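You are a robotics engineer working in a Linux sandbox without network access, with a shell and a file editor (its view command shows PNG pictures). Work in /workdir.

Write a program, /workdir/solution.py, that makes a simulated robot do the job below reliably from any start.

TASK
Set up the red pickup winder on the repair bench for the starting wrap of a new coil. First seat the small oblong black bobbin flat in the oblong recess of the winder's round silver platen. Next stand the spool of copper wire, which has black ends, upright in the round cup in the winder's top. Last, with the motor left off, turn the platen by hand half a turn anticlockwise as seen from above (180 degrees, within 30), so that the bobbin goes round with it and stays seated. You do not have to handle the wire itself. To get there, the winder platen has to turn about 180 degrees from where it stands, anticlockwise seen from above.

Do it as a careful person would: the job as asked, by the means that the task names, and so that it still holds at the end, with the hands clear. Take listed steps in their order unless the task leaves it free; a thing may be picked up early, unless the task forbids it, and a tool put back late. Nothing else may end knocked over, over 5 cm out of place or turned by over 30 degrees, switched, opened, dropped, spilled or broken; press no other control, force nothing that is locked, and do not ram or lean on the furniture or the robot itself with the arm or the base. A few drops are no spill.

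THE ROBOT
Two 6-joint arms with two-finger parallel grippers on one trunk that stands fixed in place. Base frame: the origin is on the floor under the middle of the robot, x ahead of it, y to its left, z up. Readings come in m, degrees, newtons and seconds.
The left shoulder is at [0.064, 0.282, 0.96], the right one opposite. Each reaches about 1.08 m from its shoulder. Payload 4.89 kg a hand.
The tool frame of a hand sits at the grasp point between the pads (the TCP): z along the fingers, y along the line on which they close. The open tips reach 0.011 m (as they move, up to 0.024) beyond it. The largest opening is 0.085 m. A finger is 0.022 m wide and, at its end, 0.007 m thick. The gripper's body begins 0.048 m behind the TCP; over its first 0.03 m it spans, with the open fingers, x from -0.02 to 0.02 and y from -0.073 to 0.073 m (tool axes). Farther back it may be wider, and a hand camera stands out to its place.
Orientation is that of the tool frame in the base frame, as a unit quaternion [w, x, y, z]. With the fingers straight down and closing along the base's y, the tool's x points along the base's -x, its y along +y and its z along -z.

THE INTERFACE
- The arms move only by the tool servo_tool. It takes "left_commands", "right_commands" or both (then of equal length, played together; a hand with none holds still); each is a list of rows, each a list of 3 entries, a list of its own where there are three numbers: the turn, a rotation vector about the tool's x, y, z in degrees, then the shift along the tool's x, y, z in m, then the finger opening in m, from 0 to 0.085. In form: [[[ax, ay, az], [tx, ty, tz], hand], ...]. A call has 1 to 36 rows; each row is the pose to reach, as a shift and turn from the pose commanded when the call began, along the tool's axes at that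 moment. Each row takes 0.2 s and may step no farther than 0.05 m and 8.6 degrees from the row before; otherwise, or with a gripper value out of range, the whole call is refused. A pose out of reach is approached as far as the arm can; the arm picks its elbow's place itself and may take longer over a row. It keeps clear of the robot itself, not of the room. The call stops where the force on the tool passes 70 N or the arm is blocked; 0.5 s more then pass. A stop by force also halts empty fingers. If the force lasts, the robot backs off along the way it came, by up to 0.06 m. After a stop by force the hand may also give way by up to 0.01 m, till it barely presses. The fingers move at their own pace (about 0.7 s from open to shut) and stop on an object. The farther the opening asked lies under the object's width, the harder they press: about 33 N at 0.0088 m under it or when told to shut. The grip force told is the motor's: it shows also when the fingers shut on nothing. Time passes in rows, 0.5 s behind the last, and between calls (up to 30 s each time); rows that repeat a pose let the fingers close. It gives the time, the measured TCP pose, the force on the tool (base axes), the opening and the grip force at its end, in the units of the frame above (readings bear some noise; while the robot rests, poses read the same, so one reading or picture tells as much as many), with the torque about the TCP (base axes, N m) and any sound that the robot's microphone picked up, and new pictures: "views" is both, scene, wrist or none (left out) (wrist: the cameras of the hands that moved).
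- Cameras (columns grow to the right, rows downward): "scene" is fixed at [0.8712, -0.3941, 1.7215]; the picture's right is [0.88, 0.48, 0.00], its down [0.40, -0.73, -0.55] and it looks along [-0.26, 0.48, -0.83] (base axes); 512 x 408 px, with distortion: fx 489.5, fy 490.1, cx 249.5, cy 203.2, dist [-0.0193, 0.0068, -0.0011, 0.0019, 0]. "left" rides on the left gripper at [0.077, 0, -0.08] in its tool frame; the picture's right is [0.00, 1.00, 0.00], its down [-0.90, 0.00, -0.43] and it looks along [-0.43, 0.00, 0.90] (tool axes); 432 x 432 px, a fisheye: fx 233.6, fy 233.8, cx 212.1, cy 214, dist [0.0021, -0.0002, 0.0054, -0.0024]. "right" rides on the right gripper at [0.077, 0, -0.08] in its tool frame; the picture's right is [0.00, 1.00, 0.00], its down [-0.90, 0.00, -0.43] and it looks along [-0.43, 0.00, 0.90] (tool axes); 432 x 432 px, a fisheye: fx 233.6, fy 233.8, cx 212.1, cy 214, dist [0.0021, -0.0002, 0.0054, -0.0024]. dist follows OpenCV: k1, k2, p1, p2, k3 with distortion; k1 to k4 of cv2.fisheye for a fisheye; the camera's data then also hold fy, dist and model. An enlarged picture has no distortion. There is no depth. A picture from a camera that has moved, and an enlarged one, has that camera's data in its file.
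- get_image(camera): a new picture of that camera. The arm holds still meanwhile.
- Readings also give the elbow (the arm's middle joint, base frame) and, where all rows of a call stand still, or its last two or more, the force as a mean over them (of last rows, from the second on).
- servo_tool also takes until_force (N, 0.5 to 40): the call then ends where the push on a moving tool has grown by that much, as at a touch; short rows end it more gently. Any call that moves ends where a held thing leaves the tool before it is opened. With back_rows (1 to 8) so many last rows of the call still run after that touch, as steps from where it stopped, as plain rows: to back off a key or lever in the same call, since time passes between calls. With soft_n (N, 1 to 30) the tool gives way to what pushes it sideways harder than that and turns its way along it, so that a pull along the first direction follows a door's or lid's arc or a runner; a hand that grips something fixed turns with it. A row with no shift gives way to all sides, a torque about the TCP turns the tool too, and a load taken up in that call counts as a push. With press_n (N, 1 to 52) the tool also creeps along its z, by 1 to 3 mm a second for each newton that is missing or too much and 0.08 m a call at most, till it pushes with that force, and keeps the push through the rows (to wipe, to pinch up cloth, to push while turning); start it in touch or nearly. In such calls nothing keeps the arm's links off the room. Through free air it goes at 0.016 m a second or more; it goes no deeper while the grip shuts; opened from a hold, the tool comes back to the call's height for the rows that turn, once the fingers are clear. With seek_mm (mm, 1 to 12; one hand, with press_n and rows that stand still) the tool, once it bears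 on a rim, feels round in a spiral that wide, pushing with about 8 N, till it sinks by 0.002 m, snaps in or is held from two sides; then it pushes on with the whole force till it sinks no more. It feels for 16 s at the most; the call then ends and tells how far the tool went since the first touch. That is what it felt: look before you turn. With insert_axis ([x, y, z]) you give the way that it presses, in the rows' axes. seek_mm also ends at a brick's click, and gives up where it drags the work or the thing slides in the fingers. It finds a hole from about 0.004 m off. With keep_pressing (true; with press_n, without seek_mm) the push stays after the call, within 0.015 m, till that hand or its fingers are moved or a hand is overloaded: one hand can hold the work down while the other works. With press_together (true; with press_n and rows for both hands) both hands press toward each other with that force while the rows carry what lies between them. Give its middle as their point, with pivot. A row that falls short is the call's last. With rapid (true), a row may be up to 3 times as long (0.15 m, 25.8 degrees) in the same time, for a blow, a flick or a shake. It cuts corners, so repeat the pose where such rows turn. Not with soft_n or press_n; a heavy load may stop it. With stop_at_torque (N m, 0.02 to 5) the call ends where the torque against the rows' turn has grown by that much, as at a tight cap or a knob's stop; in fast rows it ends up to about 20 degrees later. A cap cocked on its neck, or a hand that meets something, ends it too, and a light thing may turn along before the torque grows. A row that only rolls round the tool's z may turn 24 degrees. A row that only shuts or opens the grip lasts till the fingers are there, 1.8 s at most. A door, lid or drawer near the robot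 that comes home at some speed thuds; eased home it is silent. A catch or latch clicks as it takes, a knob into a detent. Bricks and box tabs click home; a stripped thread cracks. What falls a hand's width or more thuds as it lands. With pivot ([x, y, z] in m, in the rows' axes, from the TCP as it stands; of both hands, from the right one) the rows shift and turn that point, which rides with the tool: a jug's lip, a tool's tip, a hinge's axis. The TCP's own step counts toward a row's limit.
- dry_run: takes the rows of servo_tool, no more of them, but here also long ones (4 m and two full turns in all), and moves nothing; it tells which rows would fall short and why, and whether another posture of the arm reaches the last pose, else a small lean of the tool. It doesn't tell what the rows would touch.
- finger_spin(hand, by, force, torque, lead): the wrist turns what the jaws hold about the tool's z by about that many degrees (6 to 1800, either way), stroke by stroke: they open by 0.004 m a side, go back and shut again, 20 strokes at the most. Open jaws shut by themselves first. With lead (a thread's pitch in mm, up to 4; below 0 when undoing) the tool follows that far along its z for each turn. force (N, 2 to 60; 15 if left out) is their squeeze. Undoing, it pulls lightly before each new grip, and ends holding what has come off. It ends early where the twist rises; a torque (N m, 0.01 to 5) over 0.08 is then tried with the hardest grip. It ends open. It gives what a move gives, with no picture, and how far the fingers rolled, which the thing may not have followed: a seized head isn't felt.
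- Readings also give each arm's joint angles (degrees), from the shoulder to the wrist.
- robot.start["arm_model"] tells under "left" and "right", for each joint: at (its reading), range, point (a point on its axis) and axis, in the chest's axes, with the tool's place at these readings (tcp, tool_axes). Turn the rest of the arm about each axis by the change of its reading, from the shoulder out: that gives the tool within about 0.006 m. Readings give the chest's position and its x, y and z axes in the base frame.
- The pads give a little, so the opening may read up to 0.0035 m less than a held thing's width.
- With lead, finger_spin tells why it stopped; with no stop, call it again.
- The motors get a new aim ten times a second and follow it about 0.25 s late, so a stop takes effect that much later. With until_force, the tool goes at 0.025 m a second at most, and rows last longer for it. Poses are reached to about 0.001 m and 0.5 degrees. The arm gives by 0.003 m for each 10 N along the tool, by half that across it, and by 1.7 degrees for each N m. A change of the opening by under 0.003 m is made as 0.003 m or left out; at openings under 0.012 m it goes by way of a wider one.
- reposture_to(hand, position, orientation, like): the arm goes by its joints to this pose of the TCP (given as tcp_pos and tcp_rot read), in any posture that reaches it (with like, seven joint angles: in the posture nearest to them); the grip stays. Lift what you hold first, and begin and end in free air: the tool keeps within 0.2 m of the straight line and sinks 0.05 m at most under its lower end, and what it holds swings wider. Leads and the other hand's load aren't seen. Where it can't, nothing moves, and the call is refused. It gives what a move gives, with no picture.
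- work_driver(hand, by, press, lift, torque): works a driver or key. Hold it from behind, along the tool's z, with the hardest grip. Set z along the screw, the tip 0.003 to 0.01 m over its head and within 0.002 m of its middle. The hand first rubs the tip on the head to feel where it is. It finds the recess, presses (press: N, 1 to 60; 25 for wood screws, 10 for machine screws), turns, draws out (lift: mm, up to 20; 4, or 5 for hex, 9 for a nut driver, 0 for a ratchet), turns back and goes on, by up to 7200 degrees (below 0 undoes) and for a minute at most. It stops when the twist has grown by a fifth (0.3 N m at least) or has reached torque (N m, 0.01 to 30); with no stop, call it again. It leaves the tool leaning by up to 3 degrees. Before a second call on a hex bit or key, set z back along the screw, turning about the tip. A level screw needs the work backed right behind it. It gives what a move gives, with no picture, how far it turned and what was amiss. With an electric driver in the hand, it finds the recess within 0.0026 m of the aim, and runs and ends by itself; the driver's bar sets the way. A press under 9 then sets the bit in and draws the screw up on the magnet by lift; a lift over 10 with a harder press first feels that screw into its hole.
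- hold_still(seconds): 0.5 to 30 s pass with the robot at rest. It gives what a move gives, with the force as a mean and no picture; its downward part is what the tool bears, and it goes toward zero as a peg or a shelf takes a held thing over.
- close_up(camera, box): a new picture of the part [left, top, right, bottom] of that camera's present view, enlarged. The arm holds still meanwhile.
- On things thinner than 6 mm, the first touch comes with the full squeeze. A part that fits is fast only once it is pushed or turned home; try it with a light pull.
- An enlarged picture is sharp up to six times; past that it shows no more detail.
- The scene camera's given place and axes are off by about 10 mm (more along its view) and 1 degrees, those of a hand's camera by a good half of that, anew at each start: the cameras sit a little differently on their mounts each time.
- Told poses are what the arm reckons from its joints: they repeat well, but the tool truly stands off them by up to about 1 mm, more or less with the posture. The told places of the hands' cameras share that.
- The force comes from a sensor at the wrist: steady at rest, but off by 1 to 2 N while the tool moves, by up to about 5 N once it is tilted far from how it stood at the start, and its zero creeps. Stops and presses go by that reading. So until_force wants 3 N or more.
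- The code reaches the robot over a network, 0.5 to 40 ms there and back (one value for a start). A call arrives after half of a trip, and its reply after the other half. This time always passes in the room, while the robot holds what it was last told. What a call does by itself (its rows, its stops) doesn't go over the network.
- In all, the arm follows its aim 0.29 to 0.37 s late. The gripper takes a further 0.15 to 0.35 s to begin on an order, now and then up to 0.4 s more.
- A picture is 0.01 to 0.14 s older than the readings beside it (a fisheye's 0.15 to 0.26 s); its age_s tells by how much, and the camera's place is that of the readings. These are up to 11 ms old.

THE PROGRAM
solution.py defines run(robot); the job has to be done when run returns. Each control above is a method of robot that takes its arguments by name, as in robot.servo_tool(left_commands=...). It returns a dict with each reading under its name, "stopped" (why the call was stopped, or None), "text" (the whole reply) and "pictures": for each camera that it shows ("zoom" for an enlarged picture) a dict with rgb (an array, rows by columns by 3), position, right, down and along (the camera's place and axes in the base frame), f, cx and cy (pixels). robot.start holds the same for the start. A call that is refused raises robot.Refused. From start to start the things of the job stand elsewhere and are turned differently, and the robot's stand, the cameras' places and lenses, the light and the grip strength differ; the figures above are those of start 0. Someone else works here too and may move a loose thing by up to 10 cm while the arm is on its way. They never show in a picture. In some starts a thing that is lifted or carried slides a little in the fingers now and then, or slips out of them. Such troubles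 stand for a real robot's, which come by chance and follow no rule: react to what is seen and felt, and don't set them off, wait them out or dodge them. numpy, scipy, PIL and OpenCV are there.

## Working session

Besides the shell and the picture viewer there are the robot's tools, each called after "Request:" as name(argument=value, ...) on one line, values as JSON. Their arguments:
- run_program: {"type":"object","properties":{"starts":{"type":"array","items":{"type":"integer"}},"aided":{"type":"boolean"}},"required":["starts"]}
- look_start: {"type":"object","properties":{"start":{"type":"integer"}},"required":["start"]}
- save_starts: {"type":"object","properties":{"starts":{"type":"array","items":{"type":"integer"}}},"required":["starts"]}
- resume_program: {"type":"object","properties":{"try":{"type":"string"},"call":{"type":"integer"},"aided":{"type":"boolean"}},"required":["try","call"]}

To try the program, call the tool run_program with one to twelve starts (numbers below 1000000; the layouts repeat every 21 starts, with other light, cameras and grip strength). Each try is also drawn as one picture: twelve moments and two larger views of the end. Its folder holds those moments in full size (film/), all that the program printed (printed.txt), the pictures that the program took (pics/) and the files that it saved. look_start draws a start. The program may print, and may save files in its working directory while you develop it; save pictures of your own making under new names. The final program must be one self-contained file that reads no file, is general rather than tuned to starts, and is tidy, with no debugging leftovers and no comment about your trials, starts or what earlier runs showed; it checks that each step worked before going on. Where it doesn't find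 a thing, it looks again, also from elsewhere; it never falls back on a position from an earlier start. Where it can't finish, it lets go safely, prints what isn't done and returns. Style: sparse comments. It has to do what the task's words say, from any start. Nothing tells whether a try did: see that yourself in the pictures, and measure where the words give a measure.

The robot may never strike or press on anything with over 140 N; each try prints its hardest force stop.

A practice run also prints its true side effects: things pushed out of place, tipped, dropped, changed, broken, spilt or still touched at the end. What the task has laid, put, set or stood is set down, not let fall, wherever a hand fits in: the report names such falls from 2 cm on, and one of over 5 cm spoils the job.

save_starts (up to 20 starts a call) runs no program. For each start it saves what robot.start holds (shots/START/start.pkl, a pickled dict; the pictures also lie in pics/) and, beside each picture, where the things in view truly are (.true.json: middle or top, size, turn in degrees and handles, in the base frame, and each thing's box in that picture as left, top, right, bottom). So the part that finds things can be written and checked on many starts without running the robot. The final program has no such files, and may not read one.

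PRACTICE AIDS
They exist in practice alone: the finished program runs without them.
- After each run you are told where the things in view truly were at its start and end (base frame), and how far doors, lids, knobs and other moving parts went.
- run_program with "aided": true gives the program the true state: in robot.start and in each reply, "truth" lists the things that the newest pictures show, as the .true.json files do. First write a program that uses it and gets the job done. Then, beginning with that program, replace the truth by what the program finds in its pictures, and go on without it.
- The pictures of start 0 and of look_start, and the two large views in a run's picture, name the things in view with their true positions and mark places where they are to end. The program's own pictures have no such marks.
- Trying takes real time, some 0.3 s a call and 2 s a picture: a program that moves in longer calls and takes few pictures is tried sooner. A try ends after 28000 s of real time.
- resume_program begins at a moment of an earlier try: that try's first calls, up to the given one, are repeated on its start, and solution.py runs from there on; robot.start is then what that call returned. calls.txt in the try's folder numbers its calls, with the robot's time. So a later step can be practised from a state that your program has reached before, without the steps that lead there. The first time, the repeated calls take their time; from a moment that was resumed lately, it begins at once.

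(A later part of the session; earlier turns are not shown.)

```bash
cd /workdir && cat solution.py | head -420
```

```text
"""Seat the bobbin in the winder's platen, stand the spool in its cup, turn the platen half a turn.

A pose is (x, y, z, yaw, lean): the camera side of the hand faces yaw, and a positive lean points
the fingers that way too. The left arm does the work and looks with its own camera.
"""
import functools
import itertools

import cv2
import numpy as np
from scipy.ndimage import gaussian_filter1d
from scipy.optimize import least_squares
from scipy.signal import fftconvolve
from scipy.sparse.csgraph import dijkstra
from scipy.spatial.distance import cdist
from scipy.spatial.transform import Rotation

UP = np.array([0.0, 0.0, 1.0])
OPEN, MARGIN = 0.085, 0.015
SLIPPED = "left the tool"
POSE_SCALE = np.array([1, 1, 1, 0.001, 0.002])
PAD_CORNER = np.array([-0.011, 0.0, 0.024])
CAMERA = np.array([0.077, 0.0, -0.08])
CAMERA_SIGHT = np.array([-0.43, 0.0, 0.903])

BENCH_TOP, WINDER_TOP, PLATEN_TOP, CUP_FLOOR = 0.82, 0.88, 0.893, 0.865
PLATEN_RADIUS, CUP_OFFSET = 0.0555, (0.025, -0.15)

# Boxes (x0, x1, y0, y1, z0, z1, rounding added in x and y) about the platen's axis, in the winder's axes.
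BENCH = np.array([[-0.65, 0.18, -0.27, 1.20, 0, BENCH_TOP, 0]])
WINDER = np.array([[-0.125, 0.075, -0.20, 0.085, 0, WINDER_TOP, 0]])
LEADS = np.array([[-0.37, -0.30, -0.12, 0.36, 0, 0.834, 0]])
FITTINGS = np.array([
    [-0.105, -0.07, -0.185, -0.155, 0, 0.893, 0],    # run switch
    [-0.08, -0.08, -0.10, -0.10, 0, 0.897, 0.012],   # speed knob
    [-0.104, -0.086, -0.04, -0.02, 0, 0.888, 0],     # reset button
    [0.005, 0.005, -0.09, -0.09, 0, 0.915, 0.004],   # wire guide
])
CLUTTER = np.array([
    [-0.255, -0.155, -0.04, 0.16, 0, 0.840, 0],      # tray
    [-0.23, -0.228, -0.02, 0.14, 0, 0.874, 0.012],   # batteries
    [-0.182, -0.18, -0.015, 0.06, 0, 0.853, 0.012],  # capacitors
    [-0.20, -0.16, 0.055, 0.16, 0, 0.906, 0],        # valves
    [-0.30, -0.16, 0.17, 0.36, 0, 0.900, 0],         # small testers
    [-0.10, 0.08, 0.10, 0.35, 0, 0.905, 0],          # valve tester
    [-0.45, 0.18, 0.36, 1.20, 0, 0.980, 0],          # tall instruments
])
ROOM = np.vstack([
    BENCH, WINDER, FITTINGS, CLUTTER,
    [0, 0, 0, 0, 0, PLATEN_TOP, PLATEN_RADIUS],      # platen
    [-0.016, 0.016, -0.045, 0.045, 0, 0.903, 0],     # rim of the recess
    [0.035, 0.40, -0.25, 1.20, 1.175, 2, 0],         # shelf
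    [0.035, 0.40, -0.25, -0.225, 1.13, 2, 0],        # shelf side
    [0.20, 0.60, -2.00, 2.00, 0, 3, 0],              # wall
    [-0.39, -0.28, -0.90, -0.42, 0, 1.09, 0],        # microphone stand
])
# The same in the base frame: beam, mast, left shoulder and the parked right arm.
BODY = np.array([
    [-0.30, 0.19, -0.70, 0.70, 0.00, 0.85, 0],
    [-0.30, 0.09, -0.08, 0.08, 0.00, 2.00, 0],
    [-0.10, 0.16, 0.20, 0.52, 0.00, 1.04, 0],
    [-0.30, 0.16, -0.60, -0.20, 0.00, 1.50, 0],
    [0.00, 0.42, -0.60, -0.34, 1.20, 1.70, 0],
])


class Trouble(Exception):
    pass


def unit(v):
    return v / np.linalg.norm(v, axis=-1, keepdims=True)


def wrap(degrees, period=360.0):
    return (degrees + period / 2) % period - period / 2


def angle_about(axis, a, b):
    return np.degrees(np.arctan2((np.cross(a, b) * axis).sum(-1), (a * b).sum(-1)))


def spin(yaw):
    return Rotation.from_euler("z", yaw, degrees=True).as_matrix()


def attitude(yaw, lean):
    angles = np.stack(np.broadcast_arrays(yaw, -lean, 180.0), -1)
    return Rotation.from_euler("ZYX", angles, degrees=True).as_matrix()


def pose_at(point, yaw, lean, tool_point=(0.0, 0.0, 0.0)):
    return np.r_[point - attitude(yaw, lean) @ tool_point, yaw, lean]


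def raised(pose, height):
    return pose + [0, 0, height, 0, 0]


def between(a, b, step):
    n = int(max(np.linalg.norm((b - a)[:3]) / step, np.linalg.norm((b - a)[3:]) / 6)) + 1
    return np.linspace(a, b, n + 1)[1:]


def hand_spheres(opening):
    """Rows (x, y, z, radius) in the tool frame."""
    side, tip = opening / 2, 0.024 - 0.013 * (opening / OPEN) ** 2.4
    half = [(0.005, side + 0.004, tip - 0.006, 0.007), (-0.005, side + 0.004, tip - 0.006, 0.007),
            (0, side + 0.008, tip - 0.020, 0.013), (0, side + 0.012, tip - 0.036, 0.015),
            (0, 0.5 * side + 0.032, -0.045, 0.022), (0, 0.2 * side + 0.040, -0.070, 0.024), (0, 0.018, -0.074, 0.032)]
    middle = [(-0.033, 0, -0.095, 0.028), (0.077, 0, -0.085, 0.03)]
    wrist = [(0, 0, z, 0.045) for z in (-0.12, -0.165, -0.21, -0.255)]
    return np.array(half + [(x, -y, z, r) for x, y, z, r in half] + middle + wrist)


class Planner:
    """Reach and clearance of the left arm."""

    def __init__(self, start):
        model = start["arm_model"]["left"]
        joints = [0, 1, 3, 4, 5, 6]
        point = np.array(model["point"])[joints]
        across, link = np.array(model["axis"])[[1, 5]]
        flat = lambda v: np.linalg.norm(v - across * (v @ across))
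        self.limits = np.array(model["range"])[joints] + [4, -4]
        self.limits[2] = 11, 152
        self.base = point[0] + start["chest position"]
        self.upper, self.fore = flat(point[2] - point[1]), flat(point[3] - point[2])
        self.link = (point[5] - point[4]) @ link
        self.hand = (model["tcp"] - point[4]) @ np.array(model["tool_axes"][2])
        self.offset = (point[4] - point[0]) @ across
        self.winder = None
        self.loose = []

    def posture(self, poses):
        """Joint angles, tool axes and spheres along the links; NaN where a pose is out of reach."""
        R = attitude(poses[:, 3], poses[:, 4])
        x, z = R[:, :, 0], R[:, :, 2]
        wrist = poses[:, :3] - self.hand * z - self.base
        with np.errstate(invalid="ignore"):
            heading = np.arctan2(wrist[:, 1], wrist[:, 0]) - np.arcsin(self.offset / np.hypot(*wrist.T[:2]))
            ahead = np.stack([np.cos(heading), np.sin(heading), 0 * heading], 1)
            across = np.cross(UP, ahead)
            link = unit(np.cross(z, across))
            knuckle = wrist - self.link * link
            out, high = (knuckle * ahead).sum(1), knuckle[:, 2]
            bend = np.arccos((out ** 2 + high ** 2 - self.upper ** 2 - self.fore ** 2) / (2 * self.upper * self.fore))
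        lift = np.arctan2(out, high) - np.arctan2(self.fore * np.sin(bend), self.upper + self.fore * np.cos(bend))
        pitch = np.degrees(lift + bend) + 90 - angle_about(across, UP, link)
        joints = np.stack([-np.degrees(heading), np.degrees(lift), np.degrees(bend), 100 + wrap(pitch - 100),
                           angle_about(link, -across, z), angle_about(-z, -link, x)], 1)
        elbow = self.upper * (np.sin(lift)[:, None] * ahead + np.cos(lift)[:, None] * UP)
        end = knuckle - self.offset * across
        links = [elbow * s + self.offset * across for s in (0.3, 0.5, 0.7, 0.9)]
        links += [elbow + (end - elbow) * s for s in np.linspace(0, 1, 7)]
        links += [(end + knuckle) / 2, knuckle, knuckle - 0.02 * link, (knuckle + wrist) / 2]
        return joints, R, np.stack(links, 1) + self.base

    def clearance(self, poses, opening, load=None, fingers=True, leads=True):
        """The least gap to anything at each pose, a joint's stop included; -1 where it is out of reach."""
        joints, R, links = self.posture(poses)
        spheres = hand_spheres(opening)
        if not fingers:
            spheres = spheres[spheres[:, 2] < -0.04]
        own = len(spheres)
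        if load is not None:
            spheres = np.vstack([spheres, load])
        hand = poses[:, None, :3] + np.einsum("nij,kj->nki", R, spheres[:, :3])
        centres = np.concatenate([links[:, 4:], hand], 1)
        radii = np.r_[np.full(links.shape[1] - 4, 0.05), spheres[:, 3]]

        def gap(points, sizes, boxes):
            points = points[:, :, None]
            outside = np.maximum(np.maximum(boxes[:, 0:6:2] - points, points - boxes[:, 1:6:2]), 0)
            aside = np.maximum(np.linalg.norm(outside[..., :2], axis=3) - boxes[:, 6], 0)
            return (np.hypot(aside, outside[..., 2]).min(2) - sizes).min(1)

        gaps = [gap(centres, radii, BODY)]
        pairs = np.linalg.norm(hand[:, :own - 2, None] - links[:, None, :10], axis=3)
        gaps.append((pairs.min(2) - spheres[:own - 2, 3] - 0.05).min(1))
        if self.winder is not None:
            local = (centres - self.winder[0] * [1, 1, 0]) @ spin(self.winder[1])
            gaps.append(gap(local, radii, np.vstack([ROOM, LEADS]) if leads else ROOM))
        for thing in self.loose:
            gaps.append((np.linalg.norm(centres[:, :, None] - thing[:, :3], axis=3) - thing[:, 3]
                         - radii[:, None]).min((1, 2)))
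        gaps.append(0.005 * np.minimum(joints - self.limits[:, 0], self.limits[:, 1] - joints).min(1))
        return np.nan_to_num(np.min(gaps, 0), nan=-1.0)

    def unwound(self, pose):
        """The pose with its yaw counted from the heading at which the wrist's roll has its stops."""
        wrist = pose[:3] - self.hand * attitude(*pose[3:])[:, 2] - self.base
        stop = np.degrees(np.arctan2(wrist[1], wrist[0]) - np.arcsin(max(self.offset / np.hypot(*wrist[:2]), -1)))
        return np.r_[pose[:3], stop + (pose[3] - stop) % 360, pose[4]]

    def over(self, points, boxes, rim=0.0):
        local = ((points[..., :3] - self.winder[0]) @ spin(self.winder[1]))[..., None, :2]
        return ((local > boxes[:, 0:4:2] - rim) & (local < boxes[:, 1:4:2] + rim)).all(-1).any(-1)

    def risk(self, points):
        """A careful carry stays low, and away from other things and the bench's edge."""
        awkward = self.over(points, np.vstack([LEADS, FITTINGS[::3], CLUTTER]), 0.035)
        for thing in self.loose:
            awkward |= np.linalg.norm(points[..., :2] - thing[:, :2].mean(0), axis=-1) < 0.07
        return 1 + 15 * np.maximum(points[..., 2] - BENCH_TOP, 0) + 6 * awkward + 12 * ~self.over(points, BENCH, -0.08)

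    def road_map(self, ends, room, opening, load):
        """Free poses around the two ends, the ends first; with a load, most lie as low as they may."""
        draw = np.random.default_rng(room).uniform
        spread = room * np.array([0.06, 0.06, 0, 12, 8 if load is None else 0])
        nodes = draw(ends.min(0) - [0.1, 0.15, 0, 0, 0] - spread,
                     ends.max(0) + [0.05, 0.1, 0.12 + 0.04 * room, 0, 0] + spread, (500 + 300 * room, 5))
        if load is not None:
            for height in np.arange(0.14, -0.01, -0.02):
                lower = np.c_[nodes[100:, :2], np.full(len(nodes) - 100, ends[:, 2].min() + height), nodes[100:, 3:]]
                free = self.clearance(lower, opening, load) > MARGIN + 0.002
                nodes[100:][free] = lower[free]
        exits = [ends + [-back, 0, height, 0, 0] for height in (0.02, 0.04, 0.06, 0.1) for back in (0, 0.05, 0.12)]
        nodes = np.vstack(exits + [nodes])
        return np.vstack([ends, nodes[self.clearance(nodes, opening, load) > MARGIN][:350]])

    def route(self, start, goal, opening, load=None):
        """Corner poses of a short free way, or None. Edges are checked only once a shortest way uses them."""
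        ends = np.array([self.unwound(start), self.unwound(goal)])
        need = np.minimum(self.clearance(ends, opening, load) - 0.002, MARGIN)
        for room in range(4 if need.min() > -0.05 else 0):
            nodes = self.road_map(ends, room, opening, load)
            lengths = cdist(nodes * POSE_SCALE, nodes * POSE_SCALE) + 1e-9
            cost, free = lengths + 0.02, set()
            if load is not None:
                shares = np.linspace(0.04, 0.96, 12)
                cost *= np.mean([self.risk(t * nodes[:, None] + (1 - t) * nodes) for t in shares], 0)
            for _ in range(120):
                before = dijkstra(cost, indices=1, return_predecessors=True)[1]
                if before[0] < 0:
                    break
                way = [0]
                while way[-1] != 1:
                    way.append(before[way[-1]])
                for a, b in set(zip(way, way[1:])) - free:
                    poses = np.vstack([nodes[a], between(nodes[a], nodes[b], 0.012)])
                    lack = np.minimum((cdist(poses[:, :3], ends[:, :3]) * 0.15 + need).min(1), MARGIN)
                    lack -= self.clearance(poses, opening, load)
                    lack[1:][np.abs(np.diff(self.posture(poses)[0], axis=0)).max(1) > 25] = 1
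                    if lack.max() < 0:
                        free.add((a, b))
                        continue
                    away = np.linalg.norm((nodes - poses[lack.argmax()]) * POSE_SCALE, axis=1)
                    foot = (away[:, None] ** 2 - away ** 2 + lengths ** 2) / (2 * lengths)
                    passing = away[:, None] ** 2 - foot ** 2 + (foot - np.clip(foot, 0, lengths)) ** 2
                    cost[passing < min(0.005 + lack.max(), 0.04) ** 2] *= 1.3
                    cost[a, b] = cost[b, a] = 0
                if free.issuperset(zip(way, way[1:])):
                    return nodes[way]
        return None


class Arm:
    def __init__(self, robot, side):
        self.robot, self.side, self.grip = robot, side, OPEN
        self.read(robot.start)

    def read(self, reply):
        w, x, y, z = reply[f"{self.side}_tcp_rot"]
        self.axes = R = Rotation.from_quat([x, y, z, w]).as_matrix()
        yaw = np.degrees(np.arctan2(R[0, 1], -R[1, 1]))
        self.pose = np.r_[reply[f"{self.side}_tcp_pos"], yaw, np.degrees(np.arctan2(R[2, 0], -R[2, 2]))]
        self.opening = reply[f"{self.side}_opening"]
        self.force = np.array(reply[f"{self.side}_force"])

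    def play(self, poses, **options):
        """Runs through the poses, one a row; returns why the arm stopped short, or None."""
        origin, axes = self.pose[:3], self.axes
        for first in range(0, len(poses), 36):
            part = np.array(poses[first:first + 36])
            R = attitude(part[:, 3], part[:, 4])
            turns = Rotation.from_matrix(axes.T @ R).as_rotvec(degrees=True)
            shifts = (part[:, :3] - origin) @ axes
            rows = [[turn.tolist(), shift.tolist(), self.grip] for turn, shift in zip(turns, shifts)]
            reply = self.robot.servo_tool(**{f"{self.side}_commands": rows}, **options)
            self.read(reply)
            if reply["stopped"]:
                return reply["stopped"]
            origin, axes = part[-1, :3], R[-1]
        return "the arm fell short" if np.linalg.norm(self.pose[:3] - origin) > 0.005 else None

    def move(self, *corners, step=0.035, **options):
        poses = [self.pose]
        for corner in corners:
            line = between(poses[-1], np.r_[corner[:3], poses[-1][3] + wrap(corner[3] - poses[-1][3]), corner[4]], step)
            poses += list(line) + [line[-1]]
        return self.play(poses[1:] + poses[-1:] * 2, **options)

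    def follow(self, way, step):
        way = way + [0, 0, 0, 360 * round((self.pose[3] - way[0, 3]) / 360), 0]
        lines = [between(a, b, step) for a, b in zip(way, way[1:])]
        return self.play([pose for line in lines for pose in (*line, line[-1])] + [way[-1]] * 2)

        self.grip = opening
        self.read(self.robot.servo_tool(**{f"{self.side}_commands": [[[0, 0, 0], [0, 0, 0], opening]]}))


def ring(radius, z, n=40):
    angles = np.arange(n) * 2 * np.pi / n
    return np.stack([radius * np.cos(angles), radius * np.sin(angles), np.full(n, z)], 1)


def oblong(length, width, z, end=0.0):
    """A plate with one round and one blunt end; end is 1 where the round one points along x, -1 where against."""
    around = ring(1.0, 0, 20) @ spin(9).T
    side = np.sign(around)
    radius = width * (0.36 + 0.14 * end * side[:, :1])
    return side * ([length / 2, width / 2, 0] - radius) + radius * around + z * UP


def ramp(values, low, high):
    return np.clip((values - low) / (high - low), 0, 1)


def paleness(rgb):
    """High on wood, red paint and copper; low on black things, even where they glare."""
    return rgb[..., 0] - 0.75 * rgb[..., 2]


def redness(rgb):
    return 250 * (rgb[..., 0] - rgb[..., 1]) / (rgb.sum(-1) + 30)


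def brightness(rgb):
    return rgb.mean(-1)


class View:
    """A picture from the hand's camera; mount is the shared estimate of how that camera really sits."""

    def __init__(self, picture, arm, mount):
        self.picture, self.mount = picture, mount
        self.rgb = picture["rgb"].astype(np.float32)
        self.told = np.array(picture["position"]), np.stack([picture[k] for k in ("right", "down", "along")], 1)
        self.tcp, self.tool = arm.pose[:3], arm.axes
        self.fingers = hand_spheres(arm.opening)[:14]

    def camera(self):
        origin, axes = self.told
        return origin + axes @ self.mount[:3], axes @ Rotation.from_rotvec(self.mount[3:]).as_matrix()

    def project(self, points):
        origin, axes = self.camera()
        local = (points - origin) @ axes
        p = self.picture
        off = np.hypot(local[..., 0], local[..., 1]) + 1e-12
        angle = np.arctan2(off, local[..., 2])
        scale = angle * np.polyval([*p["dist"][::-1], 1], np.minimum(angle, 1.2) ** 2) / off
        return local[..., :2] * scale[..., None] * [p["f"], p["fy"]] + [p["cx"], p["cy"]]

    def sample(self, image, pixels):
        return cv2.remap(image, pixels.astype(np.float32), None, cv2.INTER_LINEAR, borderMode=cv2.BORDER_REPLICATE)

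    def shows(self, points, margin=0.0):
        pixels, size = self.project(points), np.array(self.rgb.shape[1::-1])
        seen = ((pixels > 2) & (pixels < size - 3)).all(-1)
        seen &= np.linalg.norm(pixels - size / 2, axis=-1) < 0.56 * size[0]
        origin = self.camera()[0]
        rays = unit(points - origin)
        for sphere in self.fingers:
            centre = self.tcp + self.tool @ sphere[:3] - origin
            along = rays @ centre
            seen &= (along < 0) | (centre @ centre - along ** 2 > (sphere[3] + margin) ** 2)
        return seen

    def plan(self, centre, half, cell, margin=0.004):
        """The picture laid onto the level plane through centre: colours, what of it is seen, and the points."""
        steps = np.arange(-int(half / cell), int(half / cell) + 1) * cell
        points = centre + np.stack(np.meshgrid(steps, steps, [0.0]), -1)[:, :, 0]
        return self.sample(self.rgb, self.project(points)), self.shows(points, margin), points


def calibrate(views, centre):
    """The camera's shift and turn on its mount, from features that several views share."""
    sift, found = cv2.SIFT_create(contrastThreshold=0.02), []
    for view in views:
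        rgb, seen, points = view.plan(centre, 0.22, 0.0007, margin=0.012)
        grey = cv2.createCLAHE(2.0, (4, 4)).apply(brightness(rgb).astype(np.uint8))
        keys, codes = sift.detectAndCompute(grey, seen.astype(np.uint8))
        places = points[0, 0] + np.array([(*key.pt, 0) for key in keys]).reshape(-1, 3) * 0.0007
        origin, axes = view.camera()
        found.append((places, codes, unit(places - origin) @ axes))
    pairs = [(i, j, *found[i][2][a.queryIdx], *found[j][2][a.trainIdx])
             for i, j in itertools.combinations(range(len(views)), 2) if min(len(found[i][0]), len(found[j][0])) > 2
             for a, b in cv2.BFMatcher().knnMatch(found[i][1], found[j][1], k=2)
             if a.distance < 0.75 * b.distance
             and np.linalg.norm(found[i][0][a.queryIdx] - found[j][0][a.trainIdx]) < 0.05]
    pairs = np.array(pairs).reshape(-1, 8)
    i, j = pairs[:, :2].T.astype(int)
    told_origins, told_axes = (np.array(part) for part in zip(*(view.told for view in views)))

    def errors(mount):
        origins = told_origins + told_axes @ mount[:3]
        axes = told_axes @ Rotation.from_rotvec(mount[3:]).as_matrix()
        a, b = np.einsum("nij,nj->ni", axes[i], pairs[:, 2:5]), np.einsum("nij,nj->ni", axes[j], pairs[:, 5:])
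        base = origins[j] - origins[i]
        spread = np.sqrt((np.cross(base, a) ** 2 + np.cross(base, b) ** 2).sum(1))
        return np.r_[233 * (base * np.cross(a, b)).sum(1) / spread, mount * [50, 50, 50, 30, 30, 30]]

    mount = np.zeros(6)
    for scale in (3, 1, 0.4):
        mount = least_squares(errors, mount, loss="cauchy", f_scale=scale, x_scale=0.01).x
    return mount, int((np.abs(errors(mount)[:-6]) < 1).sum())


def outline_edges(view, image, corners, reach, least):
    """Points along the projected outline of corners, each with the nearest edge where the image rises outwards."""
    pixels = view.project(corners)
    hull = cv2.convexHull(pixels.astype(np.float32), returnPoints=False)[:, 0]
    sides = pixels[np.roll(hull, -1)] - pixels[hull]
    ends = np.r_[0, np.cumsum(np.linalg.norm(sides, axis=1))]
    at = (np.arange(96) + 0.5) * ends[-1] / 96
    side = np.searchsorted(ends, at) - 1
    share = (at - ends[side]) / (ends[side + 1] - ends[side])
```

```bash
cd /workdir && sed -n 420,760p solution.py
```

```text
    share = (at - ends[side]) / (ends[side + 1] - ends[side])
    weights = np.zeros((96, len(corners)))
    weights[np.arange(96), hull[side]], weights[np.arange(96), np.roll(hull, -1)[side]] = 1 - share, share
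    points = weights @ corners
    start, normals = view.project(points), unit(sides[side] @ [[0, -1], [1, 0]])
    scale = view.picture["f"] / np.linalg.norm(corners.mean(0) - view.camera()[0])
    span = int(max(reach * scale, 2) * 2)
    offsets = np.arange(-span - 4, span + 5) / 2
    profiles = view.sample(image, start[:, None] + offsets[:, None] * normals[:, None])
    rise = profiles[:, 6:] - profiles[:, :-6]
    offsets = offsets[3:-3]
    best = 1 + (rise * np.exp(-(offsets / span) ** 2))[:, 1:-1].argmax(1)
    before, peak, after = (rise[np.arange(96), best + k] for k in (-1, 0, 1))
    shift = offsets[best] + np.clip((before - after) / np.minimum(before - 2 * peak + after, -1e-6), -1, 1) / 4
    seen = view.shows(points, 0.002)
    keep = seen & (peak > least)
    return weights[keep], (start + shift[:, None] * normals)[keep], normals[keep], scale, seen.sum()


def fit_outline(view, feature, place, guess, slack, reaches, least):
    """Fits the parameters of place(), which gives a solid's corners, to its outline in the view.

    slack is how far each may plausibly lie from its guess. Also returns the share of the outline that fits.
    """
    image = cv2.GaussianBlur(feature(view.rgb), (0, 0), 0.8)
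    guess, slack = np.array(guess, float), np.array(slack, float)
    x = guess
    for reach in reaches:
        weights, targets, normals, scale, visible = outline_edges(view, image, place(x), reach, least)

        def errors(x):
            gaps = ((view.project(weights @ place(x)) - targets) * normals).sum(1) / max(scale * 0.0005, 0.6)
            return np.r_[gaps, (x - guess) / slack]

        x = least_squares(errors, x, loss="cauchy", f_scale=max(reach / 0.003, 0.7), x_scale=slack, max_nfev=25).x
    return x, (np.abs(errors(x)[:-len(x)]) < 1.5).sum() / max(visible, 48)


def best_matches(images, seen, allowed, outline, cell, yaws):
    """A few (cell, yaw, score) where one of the images is high within the outline and low on a band round it."""
    half = int(np.abs(outline).max() / cell * 1.2) + 6
    layers, scores = np.float32([seen, *(image * seen for image in images)]), []
    for yaw in yaws:
        shape = np.zeros((2 * half + 1, 2 * half + 1), np.uint8)
        cv2.fillConvexPoly(shape, np.int32(((outline @ spin(yaw).T)[:, :2] / cell + half) * 16), 1, shift=4)
        away = cv2.distanceTransform(1 - shape, cv2.DIST_L2, 3) * cell
        core, band = (fftconvolve(layers, np.float32([part / part.sum()]), "same", axes=(1, 2))
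                      for part in (cv2.erode(shape, None), (away > 0.003) & (away < 0.012)))
        scores.append((core[1:] * (band[0] - band[1:])).max(0) / np.maximum(core[0], 0.7) / np.maximum(band[0], 0.7))
    score, which = np.max(scores, 0), np.argmax(scores, 0)
    peaks = np.argwhere((score == cv2.dilate(score, np.ones((11, 11)))) & allowed & (score > 0.2))
    peaks = sorted(map(tuple, peaks), key=lambda cell: -score[cell])[:3]
    return [(cell, yaws[which[cell]], score[cell]) for cell in peaks]


def match_silhouette(view, parts, centre, cell=0.0005):
    """The level shift at which the silhouette of these convex parts best covers something black, and how well."""
    origin, shape = view.camera()[0], np.zeros((221, 221), np.float32)
    for part in parts:
        cast = origin + (part - origin) * (centre[2] - origin[2]) / (part[:, 2:] - origin[2])
        cv2.fillConvexPoly(shape, cv2.convexHull(np.int32((cast - centre)[:, :2] / cell + 110.5)), 1)
    edges = lambda image: cv2.GaussianBlur(image, (0, 0), 4) - cv2.GaussianBlur(image, (0, 0), 1.5)
    pale = paleness(view.plan(centre, 126.5 * cell, cell)[0])
    _, score, _, place = cv2.minMaxLoc(cv2.matchTemplate(edges(pale), -edges(shape), cv2.TM_CCORR_NORMED))
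    return (np.array(place) - 16) * cell, score


def line_direction(image, seen, points, yaws):
    """The yaw along which the edges in a plan picture line up best."""
    down, right = np.gradient(cv2.GaussianBlur(image, (0, 0), 1.0))
    cell = points[0, 1, 0] - points[0, 0, 0]
    where = (points[seen] - points[0, 0])[:, :2] / cell
    slope = np.stack([right[seen], down[seen]], 1)
    slope /= np.sqrt(np.linalg.norm(slope, axis=1, keepdims=True) + 1)

    def sharpness(yaw):
        normal = spin(yaw)[:2, 1]
        across = where @ normal
        sums = np.bincount(np.int32((across - across.min()) * 8 + 0.5), slope @ normal)
        return (gaussian_filter1d(sums, 6, mode="constant") ** 2).sum()

    yaw = max(yaws, key=sharpness)
    return max(yaw + np.arange(-1.5, 1.6, 0.1), key=sharpness)


class Bobbin:
    """A thing's state is (x, y, z, yaw, pitch, roll, end) of its middle.

    Grasps come in groups of (lean, opening, turns from the thing's yaw, offsets along it), the best first.
    """
    name, half, width, seat_depth = "bobbin", 0.009, 0.016, 0.0095
    face, face_height, yaws, sure = oblong(0.076, 0.020, 0), 0.0, range(0, 180, 10), 0.6
    slack = [0.02, 0.02, 0.0001, 20, 0.05, 0.05, 0.5]
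    spheres = np.array([[x, 0, 0, 0.012] for x in (-0.03, -0.01, 0.01, 0.03)])
    hover, low, gate, slide = 0.075, 0.024, np.array([-0.036, 0, 0.03]), 0.006
    shifts = ((0, 0), (0, 0), (0, 1.5), (0, -1.5), (1.5, 0), (-1.5, 0),
              (1.5, 1.5), (-1.5, -1.5), (1.5, -1.5), (-1.5, 1.5))
    makeshifts = ([(lean, opening, (0, 180), offsets) for opening in (0.036, 0.029)
                   for offsets in ((0, 0.012, -0.012), (0.024, -0.024)) for lean in (55, 40, 20, 0, -15, -30)]
                  + [(lean, OPEN, (90, -90), [0]) for lean in (20, 0, -20, 40)])

    @staticmethod
    @functools.lru_cache(8)
    def parts(end):
        sizes = (0.080, 0.022, -0.009, -0.007), (0.059, 0.008, -0.007, 0.007), (0.0675, 0.0165, 0.007, 0.009)
        return [np.vstack([oblong(length, width, z, end) for z in heights]) for length, width, *heights in sizes]

    @staticmethod
    def grasps(state):
        """Upright, it is taken by its sides; fallen over, by its ends, to be tipped back."""
        if is_upright(state):
            return [(lean, opening, (0, 180), [0]) for opening in (0.052, 0.036) for lean in (55, 50, 60)]
        return [(-35, OPEN, [turn for turn in (90, -90) if abs(wrap(state[5] + turn)) < abs(state[5])], [0])]

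    @staticmethod
    def contact(state, turn, lean):
        """A point of the thing, and where on the pads it belongs."""
        if turn % 180:
            return placed(np.array([0, 0, 0.008 if is_upright(state) else -0.008]), state), [0.003, 0, 0.0095]
        return state[:3] - 0.0045 * UP, PAD_CORNER * [np.sign(lean), 1, 1]


class Spool:
    name, half, width, seat_depth = "spool", 0.027, 0.053, 0.015
    face, face_height, yaws, sure = ring(0.027, 0), 0.027, [0], 0.42
    slack = [0.02, 0.02, 0.005, 0.001, 0.05, 0.05, 0.01]
    spheres = np.c_[np.vstack([ring(0.018, -0.016, 6), ring(0.018, 0.016, 6)]), np.full(12, 0.012)]
    hover, low, gate, slide = 0.09, 0.042, np.array([0, 0, 0.04]), 0.012
    shifts = (0, 0), (-2.5, 0), (2.5, 0), (0, 0), (-5, 0), (5, 0), (0, 2), (0, -2), (-3, 2), (3, -2), (-3, -2), (3, 2)
    makeshifts = [(lean, opening, range(0, 360, 15), [0]) for opening in (OPEN, 0.07, 0.063)
                  for lean in (55, 40, 30, 20, 10, 0, -15, -30)]

    @staticmethod
    def parts(_):
        return [np.vstack([ring(0.0264, 0.027), ring(0.0264, 0.0245)])]

    @staticmethod
    def grasps(_):
        return [(lean, opening, range(0, 360, 15), [0]) for opening in (OPEN, 0.07) for lean in (50, 55, 45, 60)]

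    @staticmethod
    def contact(state, *_):
        return state[:3] + 0.019 * UP, [0, 0, 0]


def resting(point, yaw=0.0, roll=0.0):
    return np.r_[point, yaw, 0, roll, 0]


def is_upright(state):
    return abs(state[5]) < 45


def placed(points, state):
    return points @ Rotation.from_euler("ZYX", state[3:6], degrees=True).as_matrix().T + state[:3]


def parts_of(thing, state):
    return [placed(part, state) for part in thing.parts(state[6])]


def spheres_of(thing, state):
    return np.c_[placed(thing.spheres[:, :3], state), thing.spheres[:, 3]]


def best(matches):
    return max(matches, key=lambda match: match[1], default=(None, 0))


def fit_thing(view, thing, guess, slack, reaches=(0.006, 0.003, 0.0015)):
    state, share = fit_outline(view, paleness, lambda x: np.vstack(parts_of(thing, x)), guess, slack, reaches, least=6)
    if not is_upright(guess):
        state[:3] = guess[:3]
        state[:2] += match_silhouette(view, parts_of(thing, state), state[:3])[0]
    return state, share


def find_thing(view, thing, middle, half, allowed):
    """(state, merit) of black outlines of the thing's shape, resting on the level plane through middle."""
    rgb, seen, points = view.plan(middle + (thing.half + thing.face_height) * UP, half, 0.003)
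    black = ramp(paleness(rgb) / np.percentile(paleness(view.rgb), 85), 0.6, 0.3) * ramp(redness(rgb), 50, 30)
    if middle[2] == PLATEN_TOP:
        black = ramp(brightness(rgb) / np.percentile(brightness(rgb)[allowed(points)], 70), 0.8, 0.6)
    filled = cv2.morphologyEx(black, cv2.MORPH_CLOSE, cv2.getStructuringElement(cv2.MORPH_ELLIPSE, (7, 7)))
    steep = unit(view.camera()[0] - points)[..., 2] > 0.67
    slack, found = np.r_[0.02, 0.02, 0.0001, thing.slack[3:]], []
    for cell, yaw, score in best_matches((black, filled), seen, allowed(points) & steep, thing.face, 0.003, thing.yaws):
        state, share = fit_thing(view, thing, resting(points[cell] - thing.face_height * UP, yaw), slack)
        found.append((state, score * share))
    return found


def with_roll(view, state, merit, level):
    """Refines a match for the bobbin by how it lies: upright, upside down or on either side."""
    options = [np.r_[state[:2], level + Bobbin.half, state[3:5], roll, state[6]] for roll in (0, 180, 100, -100)]
    lying, score = best((x, match_silhouette(view, parts_of(Bobbin, x), x[:3])[1] + 0.04 * (x[5] != 0))
                        for x in options)
    return state if is_upright(lying) else fit_thing(view, Bobbin, lying, Bobbin.slack)[0], max(merit, score)


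def find_platen(view):
    """The centre of a grey disc on a red top, or None."""
    rgb, seen, points = view.plan(np.array([0.85, 0.05, PLATEN_TOP]), 0.45, 0.003)
    for cell, _, score in best_matches([ramp(redness(rgb), 70, 35)], seen, True, ring(0.055, 0), 0.003, [0]):
        centre, share = fit_disc(view, redness, points[cell], PLATEN_RADIUS, (0.012, 0.006, 0.004))
        if score > 0.3 and share > 0.6:
            return centre
    return None


def fit_disc(view, feature, guess, radius, reaches=(0.009, 0.004, 0.002, 0.0015)):
    place = lambda x: ring(x[2], guess[2]) + [x[0], x[1], 0]
    x, share = fit_outline(view, feature, place, [*guess[:2], radius], [0.02, 0.02, 0.001], reaches, least=3)
    return np.r_[x[:2], guess[2]], share


def range_error(view, platen):
    """The shift of the camera along its line of sight that gives the platen its true size."""
    place = lambda x: ring(PLATEN_RADIUS, 0) + x
    centre = fit_outline(view, redness, place, platen, [0.02] * 3, (0.004, 0.002, 0.0015), least=3)[0]
    origin, axes = view.camera()
    return (centre - origin) @ axes * np.clip(platen[2] - centre[2], -0.005, 0.005) / (centre - origin)[2]


def winder_yaw(view, platen):
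    rgb, seen, points = view.plan(np.r_[platen[:2] - [0.025, 0.055], WINDER_TOP], 0.17, 0.001)
    return line_direction(redness(rgb), seen, points, np.arange(60, 120, 1.5)) - 90


def recess_yaw(view, platen, near):
    rgb, seen, points = view.plan(platen + 0.009 * UP, 0.05, 0.0005)
    seen &= np.linalg.norm(points - platen, axis=2) < 0.045
    return near + wrap(line_direction(brightness(rgb), seen, points, np.arange(0, 180, 1.5)) - near, 180)


def brightness_along(view, seat, *lines):
    """Samples lines that run along the recess, each given by how far it lies behind and above the seat."""
    state = resting(seat[:3], 270 + wrap(seat[3] - 270, 180))
    points = [placed(np.linspace([-0.027, *line], [0.027, *line], 15), state) for line in lines]
    return view.sample(cv2.blur(brightness(view.rgb), (3, 3)), view.project(np.array(points)))


def fills_recess(view, seat):
    """Seen from above, the recess is darker than the platen from end to end."""
    top, *platen = brightness_along(view, seat, (0, 0.009), (0.028, -0.009), (-0.028, -0.009))
    return np.percentile(top, 85) < 0.78 * np.median(platen)


def lies_low(view, seat):
    """Seen from the front, the platen shows just over the bobbin's top."""
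    over, platen = brightness_along(view, seat, (0.008, 0.013), (-0.036, -0.009))
    return np.percentile(over, 15) > 0.78 * np.median(platen)


class Job:
    def __init__(self, robot):
        self.robot, self.arm, self.planner = robot, Arm(robot, "left"), Planner(robot.start)
        self.mount = np.zeros(6)
        self.seats, self.known, self.blocked = {}, {}, [np.zeros(5)]
        self.held = self.hold = self.first_yaw = None

    def on_bench(self, x, y, z):
        platen, yaw = self.planner.winder
        return platen * [1, 1, 0] + spin(yaw) @ [x, y, z]

    def level(self, points):
        """The height of what lies under each point."""
        on_platen = np.linalg.norm((points[..., :3] - self.planner.winder[0])[..., :2], axis=-1) < PLATEN_RADIUS
        return np.where(on_platen, PLATEN_TOP, np.where(self.planner.over(points, WINDER), WINDER_TOP, BENCH_TOP))

    def avoid_all_but(self, thing):
        self.planner.loose = [spheres_of(other, state) for other, state in self.known.items() if other is not thing]

    def travel(self, goal):
        self.avoid_all_but(self.held)
        way = self.planner.route(self.arm.pose, goal, max(self.arm.opening, self.arm.grip), self.load())
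        if way is None:
            raise Trouble("there is no free way for the arm")
        self.check(self.arm.follow(way, 0.025 if self.held else 0.035))

    def check(self, stop=None):
        thing = self.held
        if thing and (self.arm.opening < thing.width / 2 or SLIPPED in (stop or "")):
            self.known[thing], self.held = self.carried(), None
            raise Trouble(f"the {thing.name} is not in the fingers")
        if stop:
            raise Trouble(stop)

    def look(self):
        return View(self.robot.get_image(camera="left")["pictures"]["left"], self.arm, self.mount)

    def look_from(self, poses, gap=0.03):
        """A view from the first of the poses that is free."""
        self.avoid_all_but(None)
        free = np.array(poses)[self.planner.clearance(np.array(poses), OPEN) > gap]
        if not len(free):
            raise Trouble("there is no room to look")
        self.travel(free[0])
        return self.look()

    def look_at(self, point, yaw, lean, distance):
        sight = CAMERA + distance * CAMERA_SIGHT
        return self.look_from([pose_at(point - [back, 0, 0], yaw, lean, sight) for back in np.arange(0, 0.3, 0.02)])

    def look_down_on(self, point, height):
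        now = self.planner.unwound(self.arm.pose)[3]
        ways = sorted(itertools.product(np.arange(0, 0.2, 0.04), range(90, 331, 30), range(-5, 56, 15)),
                      key=lambda way: 5000 * way[0] + abs(way[1] - now) + 8 * abs(way[2] - 10))
        above = np.r_[point[:2], self.level(point) + height]
        return self.look_from([pose_at(above - [back, 0, 0], yaw, lean, CAMERA) for back, yaw, lean in ways], gap=0.02)

    def look_into_seat(self, thing, height=0.0):
        """The hand is held as for setting down, so that errors of the camera cancel."""
        if thing is Spool:
            pose = pose_at(self.on_bench(*CUP_OFFSET, CUP_FLOOR + 0.08), 315, 50)
        else:
            pose = pose_at(self.on_bench(0, 0, PLATEN_TOP + 0.04), 270 + self.planner.winder[1], 55, PAD_CORNER)
        return self.look_from([raised(pose, height + more) for more in (0, 0.02, 0.04)], gap=0.002)

    def survey(self):
        """Finds the winder and calibrates the hand's camera on the things around it."""
        self.check(Arm(self.robot, "right").move(np.array([0.36, -0.46, 1.25, 180, 0])))
        views, platen = [], None
        for pose in ([0.50, 0.05, 1.19, 180, 0], [0.60, 0.05, 1.15, 180, -15],
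                     [0.58, -0.10, 1.15, 200, -20], [0.58, 0.22, 1.15, 160, -20]):
            if platen is None or len(views) < 2:
                views.append(self.look_from([pose]))
                found = find_platen(views[-1])
                platen = platen if found is None else found
        if platen is None:
            raise Trouble("the winder is not in sight")
        self.planner.winder = platen, 0.0
        middle = self.on_bench(-0.13, -0.02, 0.87)
        for distance in (0.27, 0.23):
            for yaw, lean in (120, 10), (180, 15), (225, 25), (270, 35), (310, 50):
                views.append(self.look_at(middle, yaw, lean, distance))
            self.mount[:], matches = calibrate(views, middle)
            if matches > 150:
                break
        platen = fit_disc(views[-2], redness, platen, PLATEN_RADIUS, (0.025, 0.012, 0.006, 0.003))[0]
        self.planner.winder = platen, winder_yaw(views[-2], platen)
```

```bash
cd /workdir && sed -n 760,1051p solution.py
```

```text
        self.planner.winder = platen, winder_yaw(views[-2], platen)
        for thing in (Bobbin, Spool):
            self.measure_seat(thing)
        self.first_yaw = self.seats[Bobbin][3]
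        self.find(Spool)

    def measure_seat(self, thing):
        feature, guess, radius = {Bobbin: (redness, self.planner.winder[0], PLATEN_RADIUS),
                                  Spool: (paleness, self.on_bench(*CUP_OFFSET, CUP_FLOOR), 0.029)}[thing]
        for height in (0, 0.015, 0.03):
            view = self.look_into_seat(thing, height)
            centre, share = fit_disc(view, feature, guess, radius)
            if share > 0.6:
                break
        else:
            raise Trouble(f"the seat of the {thing.name} is not in sight")
        self.seats[thing] = resting(centre + thing.half * UP, 315)
        if thing is Bobbin:
            self.mount[:3] += range_error(view, centre)
            self.seats[thing][3] = recess_yaw(view, centre, near=270)

    def spot(self, view, thing):
        """(state, merit) of matches for the thing on the bench, the winder and its platen."""
        over, found = self.planner.over, []
        tops = (-0.25, 0.05, BENCH_TOP, 0.42), (-0.025, -0.06, WINDER_TOP, 0.2), (0, 0, PLATEN_TOP, 0.12)
        for x, y, level, half in tops:
            found += find_thing(view, thing, self.on_bench(x, y, level), half, lambda points: (
                (self.level(points) == level) & over(points, BENCH) & ~over(points, CLUTTER)))
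        return found

    def guesses(self, thing):
        """Where the thing was last, then plain matches while looking round, then the doubtful ones."""
        if thing in self.known:
            yield self.known[thing]
        doubtful, tried = [], []
        for x, y in ((-0.48, -0.1), (-0.22, -0.15), (-0.48, 0.14), (-0.64, 0.0), (-0.05, -0.06),
                     (-0.55, 0.32), (-0.64, 0.18), (-0.64, -0.18), (-0.38, -0.24), (-0.3, 0.05)):
            matches = self.spot(self.look_down_on(self.on_bench(x, y, 0), 0.32), thing)
            yield from (state for state, merit in matches if merit > thing.sure)
            doubtful += [match for match in matches if match[1] <= thing.sure]
        while doubtful and len(tried) < 6:
            tried.append(best(doubtful)[0])
            doubtful = [match for match in doubtful if np.linalg.norm((match[0] - tried[-1])[:2]) > 0.04]
            yield tried[-1]

    def inspect(self, thing, guess):
        view = self.look_down_on(guess, 0.18 + 2 * thing.half)
        return best(with_roll(view, state, merit, self.level(state))
                    if thing is Bobbin and self.level(state) < PLATEN_TOP else (state, merit)
                    for state, merit in self.spot(view, thing))

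    def find(self, thing):
        """The thing's state as seen from close above."""
        found = []
        for guess in self.guesses(thing):
            state, merit = self.inspect(thing, guess)
            if merit > thing.sure / 2 and np.linalg.norm((state - guess)[:2]) > 0.04:
                state, merit = self.inspect(thing, state)
            found.append((state, merit))
            if merit > thing.sure:
                break
        state, merit = best(found)
        if merit < thing.sure / 2:
            raise Trouble(f"the {thing.name} is not in sight")
        self.known[thing] = state
        return state

    def grasp_pose(self, thing, state, turn, offset, lean):
        point, pad = thing.contact(state, turn, lean)
        point += spin(state[3]) @ [offset, 0, 0]
        if self.level(state) == PLATEN_TOP:
            point[2] = max(point[2], PLATEN_TOP + Bobbin.seat_depth + 0.001)
        return self.planner.unwound(pose_at(point, state[3] + turn, lean, pad))

    def choose_grasp(self, thing, state, groups, gap=0.006):
        """(turn, offset, lean, opening) of a free grasp unlike those that were blocked, or None."""
        self.avoid_all_but(thing)
        clearance = self.planner.clearance
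        for lean, opening, turns, offsets in groups:
            ways = list(itertools.product(turns, offsets))
            poses = np.array([self.grasp_pose(thing, state, *way, lean) for way in ways])
            body = np.min([clearance(raised(poses, height), opening, fingers=False) for height in (0, 0.04, 0.09)], 0)
            tips, over = (clearance(raised(poses, height), opening, leads=False) for height in (0, 0.015))
            untried = cdist(poses * POSE_SCALE, self.blocked * POSE_SCALE).min(1) > 0.018
            free = (body > gap) & (over > gap / 2) & (tips > 0) & untried
            merit = 1e4 * np.minimum([body, tips], 0.02).sum(0) - np.abs(poses[:, 3] - self.seats[thing][3])
            if free.any():
                return *ways[np.argmax(np.where(free, merit, -1e3))], lean, opening
        return None

    def pick(self, thing, state, grasp):
        if grasp is None:
            raise Trouble(f"the hand has no room at the {thing.name}")
        *way, lean, opening = grasp
        self.arm.set_grip(opening)
        self.travel(raised(self.grasp_pose(thing, state, *way, lean), thing.hover))
        for height in (thing.low, 0.0):
            if height or lean > -10:
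                state, share = fit_thing(self.look(), thing, state, thing.slack)
                if share < 0.45:
                    raise Trouble(f"the {thing.name} is not where it was seen")
                self.known[thing] = state
            goal = self.grasp_pose(thing, state, *way, lean)
            if self.arm.move(raised(goal, height), step=0.005 + height / 4, until_force=4):
                self.blocked.append(goal)
                raise Trouble(f"the hand is blocked on its way to the {thing.name}")
        self.arm.set_grip(0.0)
        self.held = thing
        self.note_hold(state if thing is Bobbin else resting(state[:3], self.arm.pose[3]))
        widest = np.ptp(np.vstack(parts_of(thing, state)) @ self.arm.axes[:, 1])
        stop = "the fingers have not closed on it"
        if thing.width - 0.003 < self.arm.opening < widest + 0.003:
            stop = self.arm.move(raised(self.arm.pose, 0.022), step=0.005, until_force=10)
        if stop:
            self.blocked += [] if SLIPPED in stop else [goal]
            self.release()
        self.check(stop)

    def note_hold(self, state):
        if abs(wrap(state[3] - self.arm.pose[3])) > 135:
            state = np.r_[state[:3], state[3] + 180, -state[4:]]
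        self.hold = np.r_[(state[:3] - self.arm.pose[:3]) @ self.arm.axes, state[3] - self.arm.pose[3], state[4:]]

    def carried(self):
        return np.r_[self.arm.pose[:3] + self.arm.axes @ self.hold[:3], self.arm.pose[3] + self.hold[3], self.hold[4:]]

    def load(self):
        if self.held is None:
            return None
        spheres = spheres_of(self.held, self.carried())
        return np.c_[(spheres[:, :3] - self.arm.pose[:3]) @ self.arm.axes, spheres[:, 3]]

    def pose_for(self, state, tip=0):
        return pose_at(state[:3], state[3] - self.hold[3], self.arm.pose[4] + abs(tip), self.hold[:3])

    def measure_hold(self):
        """Sees where the held thing is; returns how far it has slid down."""
        thing, view, before = self.held, self.look(), self.carried()
        slack = [0.005, 0.005, 0.01, min(thing.slack[3], 3), 0.3, 0.05, 0.01]
        guesses = [np.r_[before[:3] - sag * thing.half * UP, before[3:]] for sag in (0, 0.3, 0.6, 0.9)]
        state, share = best(fit_thing(view, thing, guess, slack, (0.005, 0.003, 0.002, 0.001)) for guess in guesses)
        if share < 0.5 or self.arm.opening > thing.width + 0.0014:
            raise Trouble(f"the {thing.name} sits badly in the fingers")
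        self.note_hold(state)
        return before[2] - state[2]

    def lower(self, depth):
        """Lowers the held thing till it touches."""
        stop = self.arm.move(raised(self.arm.pose, -depth), step=0.001, until_force=3)
        self.check(stop if stop and SLIPPED in stop else None)

    def release(self):
        self.known[self.held], self.held = self.carried(), None
        self.arm.set_grip(min(self.arm.opening + 0.018, OPEN))
        self.rise()

    def rise(self):
        self.arm.move(raised(self.arm.pose, np.clip(1.0 - self.arm.pose[2], 0, 0.055)), step=0.012)
        self.arm.set_grip(OPEN)

    def put_down(self):
        self.lower(self.arm.pose[2] - BENCH_TOP)
        self.release()

    def set_aside(self, tip=0):
        """Sets the held thing down on clear bench where it can be taken well, rolled by tip degrees."""
        thing, here = self.held, self.carried()
        roll = wrap(here[5] + np.sign(wrap(-here[3] + self.arm.pose[3])) * tip)
        spots = [resting(self.on_bench(x, y, BENCH_TOP + thing.half + 0.007), here[3] + turn, roll)
                 for x in np.arange(-0.56, -0.19, 0.03) for y in np.arange(-0.18, 0.25, 0.03)
                 for turn in range(-90, 91, 30)]
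        spots = [spot for spot in spots if self.planner.risk(spheres_of(thing, spot)).max() < 3]
        self.avoid_all_but(thing)
        for spot in sorted(spots, key=lambda spot: np.linalg.norm((spot - here)[:4] * [1, 1, 0, 0.001])):
            goal = raised(self.pose_for(spot, tip), 0.02)
            roomy = self.planner.clearance(np.array([goal, raised(goal, 0.04)]), OPEN, self.load()).min() > 0.012
            if roomy and self.choose_grasp(thing, spot, thing.grasps(spot)[:1], gap=0.016):
                self.travel(goal)
                return self.put_down()
        raise Trouble("there is no clear place on the bench")

    def let_go(self):
        for way in (self.set_aside, self.put_down):
            try:
                if self.held:
                    return way()
            except (Trouble, self.robot.Refused) as trouble:
                print(f"While letting go: {trouble}.")
        self.rise()

    def insert(self):
        thing = self.held
        seat = self.seats[thing]
        gate = resting(seat[:3] + spin(self.planner.winder[1]) @ thing.gate, seat[3])
        self.travel(self.pose_for(gate))
        for along, across in thing.shifts:
            self.measure_hold()
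            goal = self.pose_for(resting(seat[:3] + spin(seat[3]) @ [along, across, 0] / 1000, seat[3]))
            above = raised(goal, thing.gate[2])
            self.check(self.arm.move(above, raised(goal, thing.seat_depth + 0.008), step=0.01))
            self.check(self.arm.move(raised(goal, thing.seat_depth + 0.007)))
            self.lower(thing.seat_depth + 0.02)
            rim = seat[2] - thing.half + thing.seat_depth
            pads_over_rim = self.arm.pose[2] + self.arm.axes[2] @ PAD_CORNER - rim
            if self.arm.pose[2] - goal[2] < thing.seat_depth - 0.005 or pads_over_rim < 0.0015:
                return self.release()
            self.check(self.arm.move(above, self.pose_for(gate), step=0.012))
        self.set_aside()
        self.measure_seat(thing)

    def is_seated(self, thing):
        seat = self.seats[thing]
        view = self.look_into_seat(thing, 0.02)
        if thing is Spool:
            state, share = fit_thing(view, thing, seat, [0.005, 0.005, 0.01, 0.1, 0.05, 0.05, 0.01])
            return share > 0.5 and np.linalg.norm((state - seat)[:2]) < 0.005 and -0.008 < state[2] - seat[2] < 0.011
        return fills_recess(view, seat) and lies_low(self.look_at(seat[:3], 180, -25, 0.22), seat)

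    def handle(self, thing):
        """Takes the thing up and seats it, or else leaves it better placed for the next try."""
        state = self.find(thing)
        grasp = self.choose_grasp(thing, state, thing.grasps(state))
        self.pick(thing, state, grasp or self.choose_grasp(thing, state, thing.makeshifts))
        if grasp is None:
            self.set_aside()
        elif not is_upright(state):
            self.set_aside(tip=90 if self.arm.opening > 0.074 else 0)
        elif self.measure_hold() > thing.slide:
            self.put_down()
        else:
            self.insert()

    def put(self, thing):
        reached = False
        for _ in range(16):
            reached |= thing in self.known and np.linalg.norm((self.known[thing] - self.seats[thing])[:2]) < 0.05
            try:
                if reached and self.is_seated(thing):
                    return
                self.handle(thing)
            except Trouble as trouble:
                print(f"With the {thing.name}: {trouble}.")
                self.let_go()
        raise Trouble(f"the {thing.name} could not be seated")

    def stroke(self, start, sweep):
        """Draws the platen round with the shut fingertips, beside the recess."""
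        platen = self.seats[Bobbin][:3] - Bobbin.half * UP
        arc = [pose_at(platen + spin(azimuth) @ [0.044, 0, 0], 305, 35, PAD_CORNER)
               for azimuth in np.linspace(start, start + sweep, int(abs(sweep) / 5) + 2)]
        self.arm.set_grip(0.0)
        self.travel(raised(arc[0], 0.04))
        self.check(self.arm.move(raised(arc[0], 0.008), step=0.01))
        self.arm.move(raised(arc[0], -0.006), step=0.001, until_force=4)
        touch = self.arm.pose[2] - arc[0][2]
        if touch < 0.003:
            self.arm.play([raised(pose, touch - 0.001) for pose in arc])
        self.rise()

    def turn(self):
        seat = self.known[Bobbin] = self.seats[Bobbin]
        for _ in range(8):
            left = self.first_yaw + 180 - seat[3]
            if abs(left) < 10:
                break
            side = 125 if left > 0 else 180
            start = side + wrap(seat[3] + 45 - side, 90)
            sweep = min(left + 1, 92, 230 - start)
            self.stroke(start, sweep)
            seat[3] = recess_yaw(self.look_into_seat(Bobbin), seat[:3] - Bobbin.half * UP, near=seat[3] + sweep / 2)
        turned = seat[3] - self.first_yaw
        print(f"The platen has turned by {turned:.0f} degrees.")
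        if abs(180 - turned) > 20:
            raise Trouble("the platen does not follow the fingers")
        for thing in (Bobbin, Spool):
            if not self.is_seated(thing):
                raise Trouble(f"the {thing.name} is no longer seated")


def run(robot):
    job = Job(robot)
    steps = [("finding the things", job.survey), ("seating the bobbin", lambda: job.put(Bobbin)),
             ("standing the spool in its cup", lambda: job.put(Spool)), ("turning the platen", job.turn)]
    try:
        while steps:
            steps[0][1]()
            steps.pop(0)
        job.travel(np.array([0.55, 0.2, 1.12, 270, 30]))
    except (Trouble, robot.Refused) as trouble:
        job.let_go()
        print(f"Stopped: {trouble}.")
    print("Not done: " + ", ".join(name for name, _ in steps) + "." if steps else "Done.")
```

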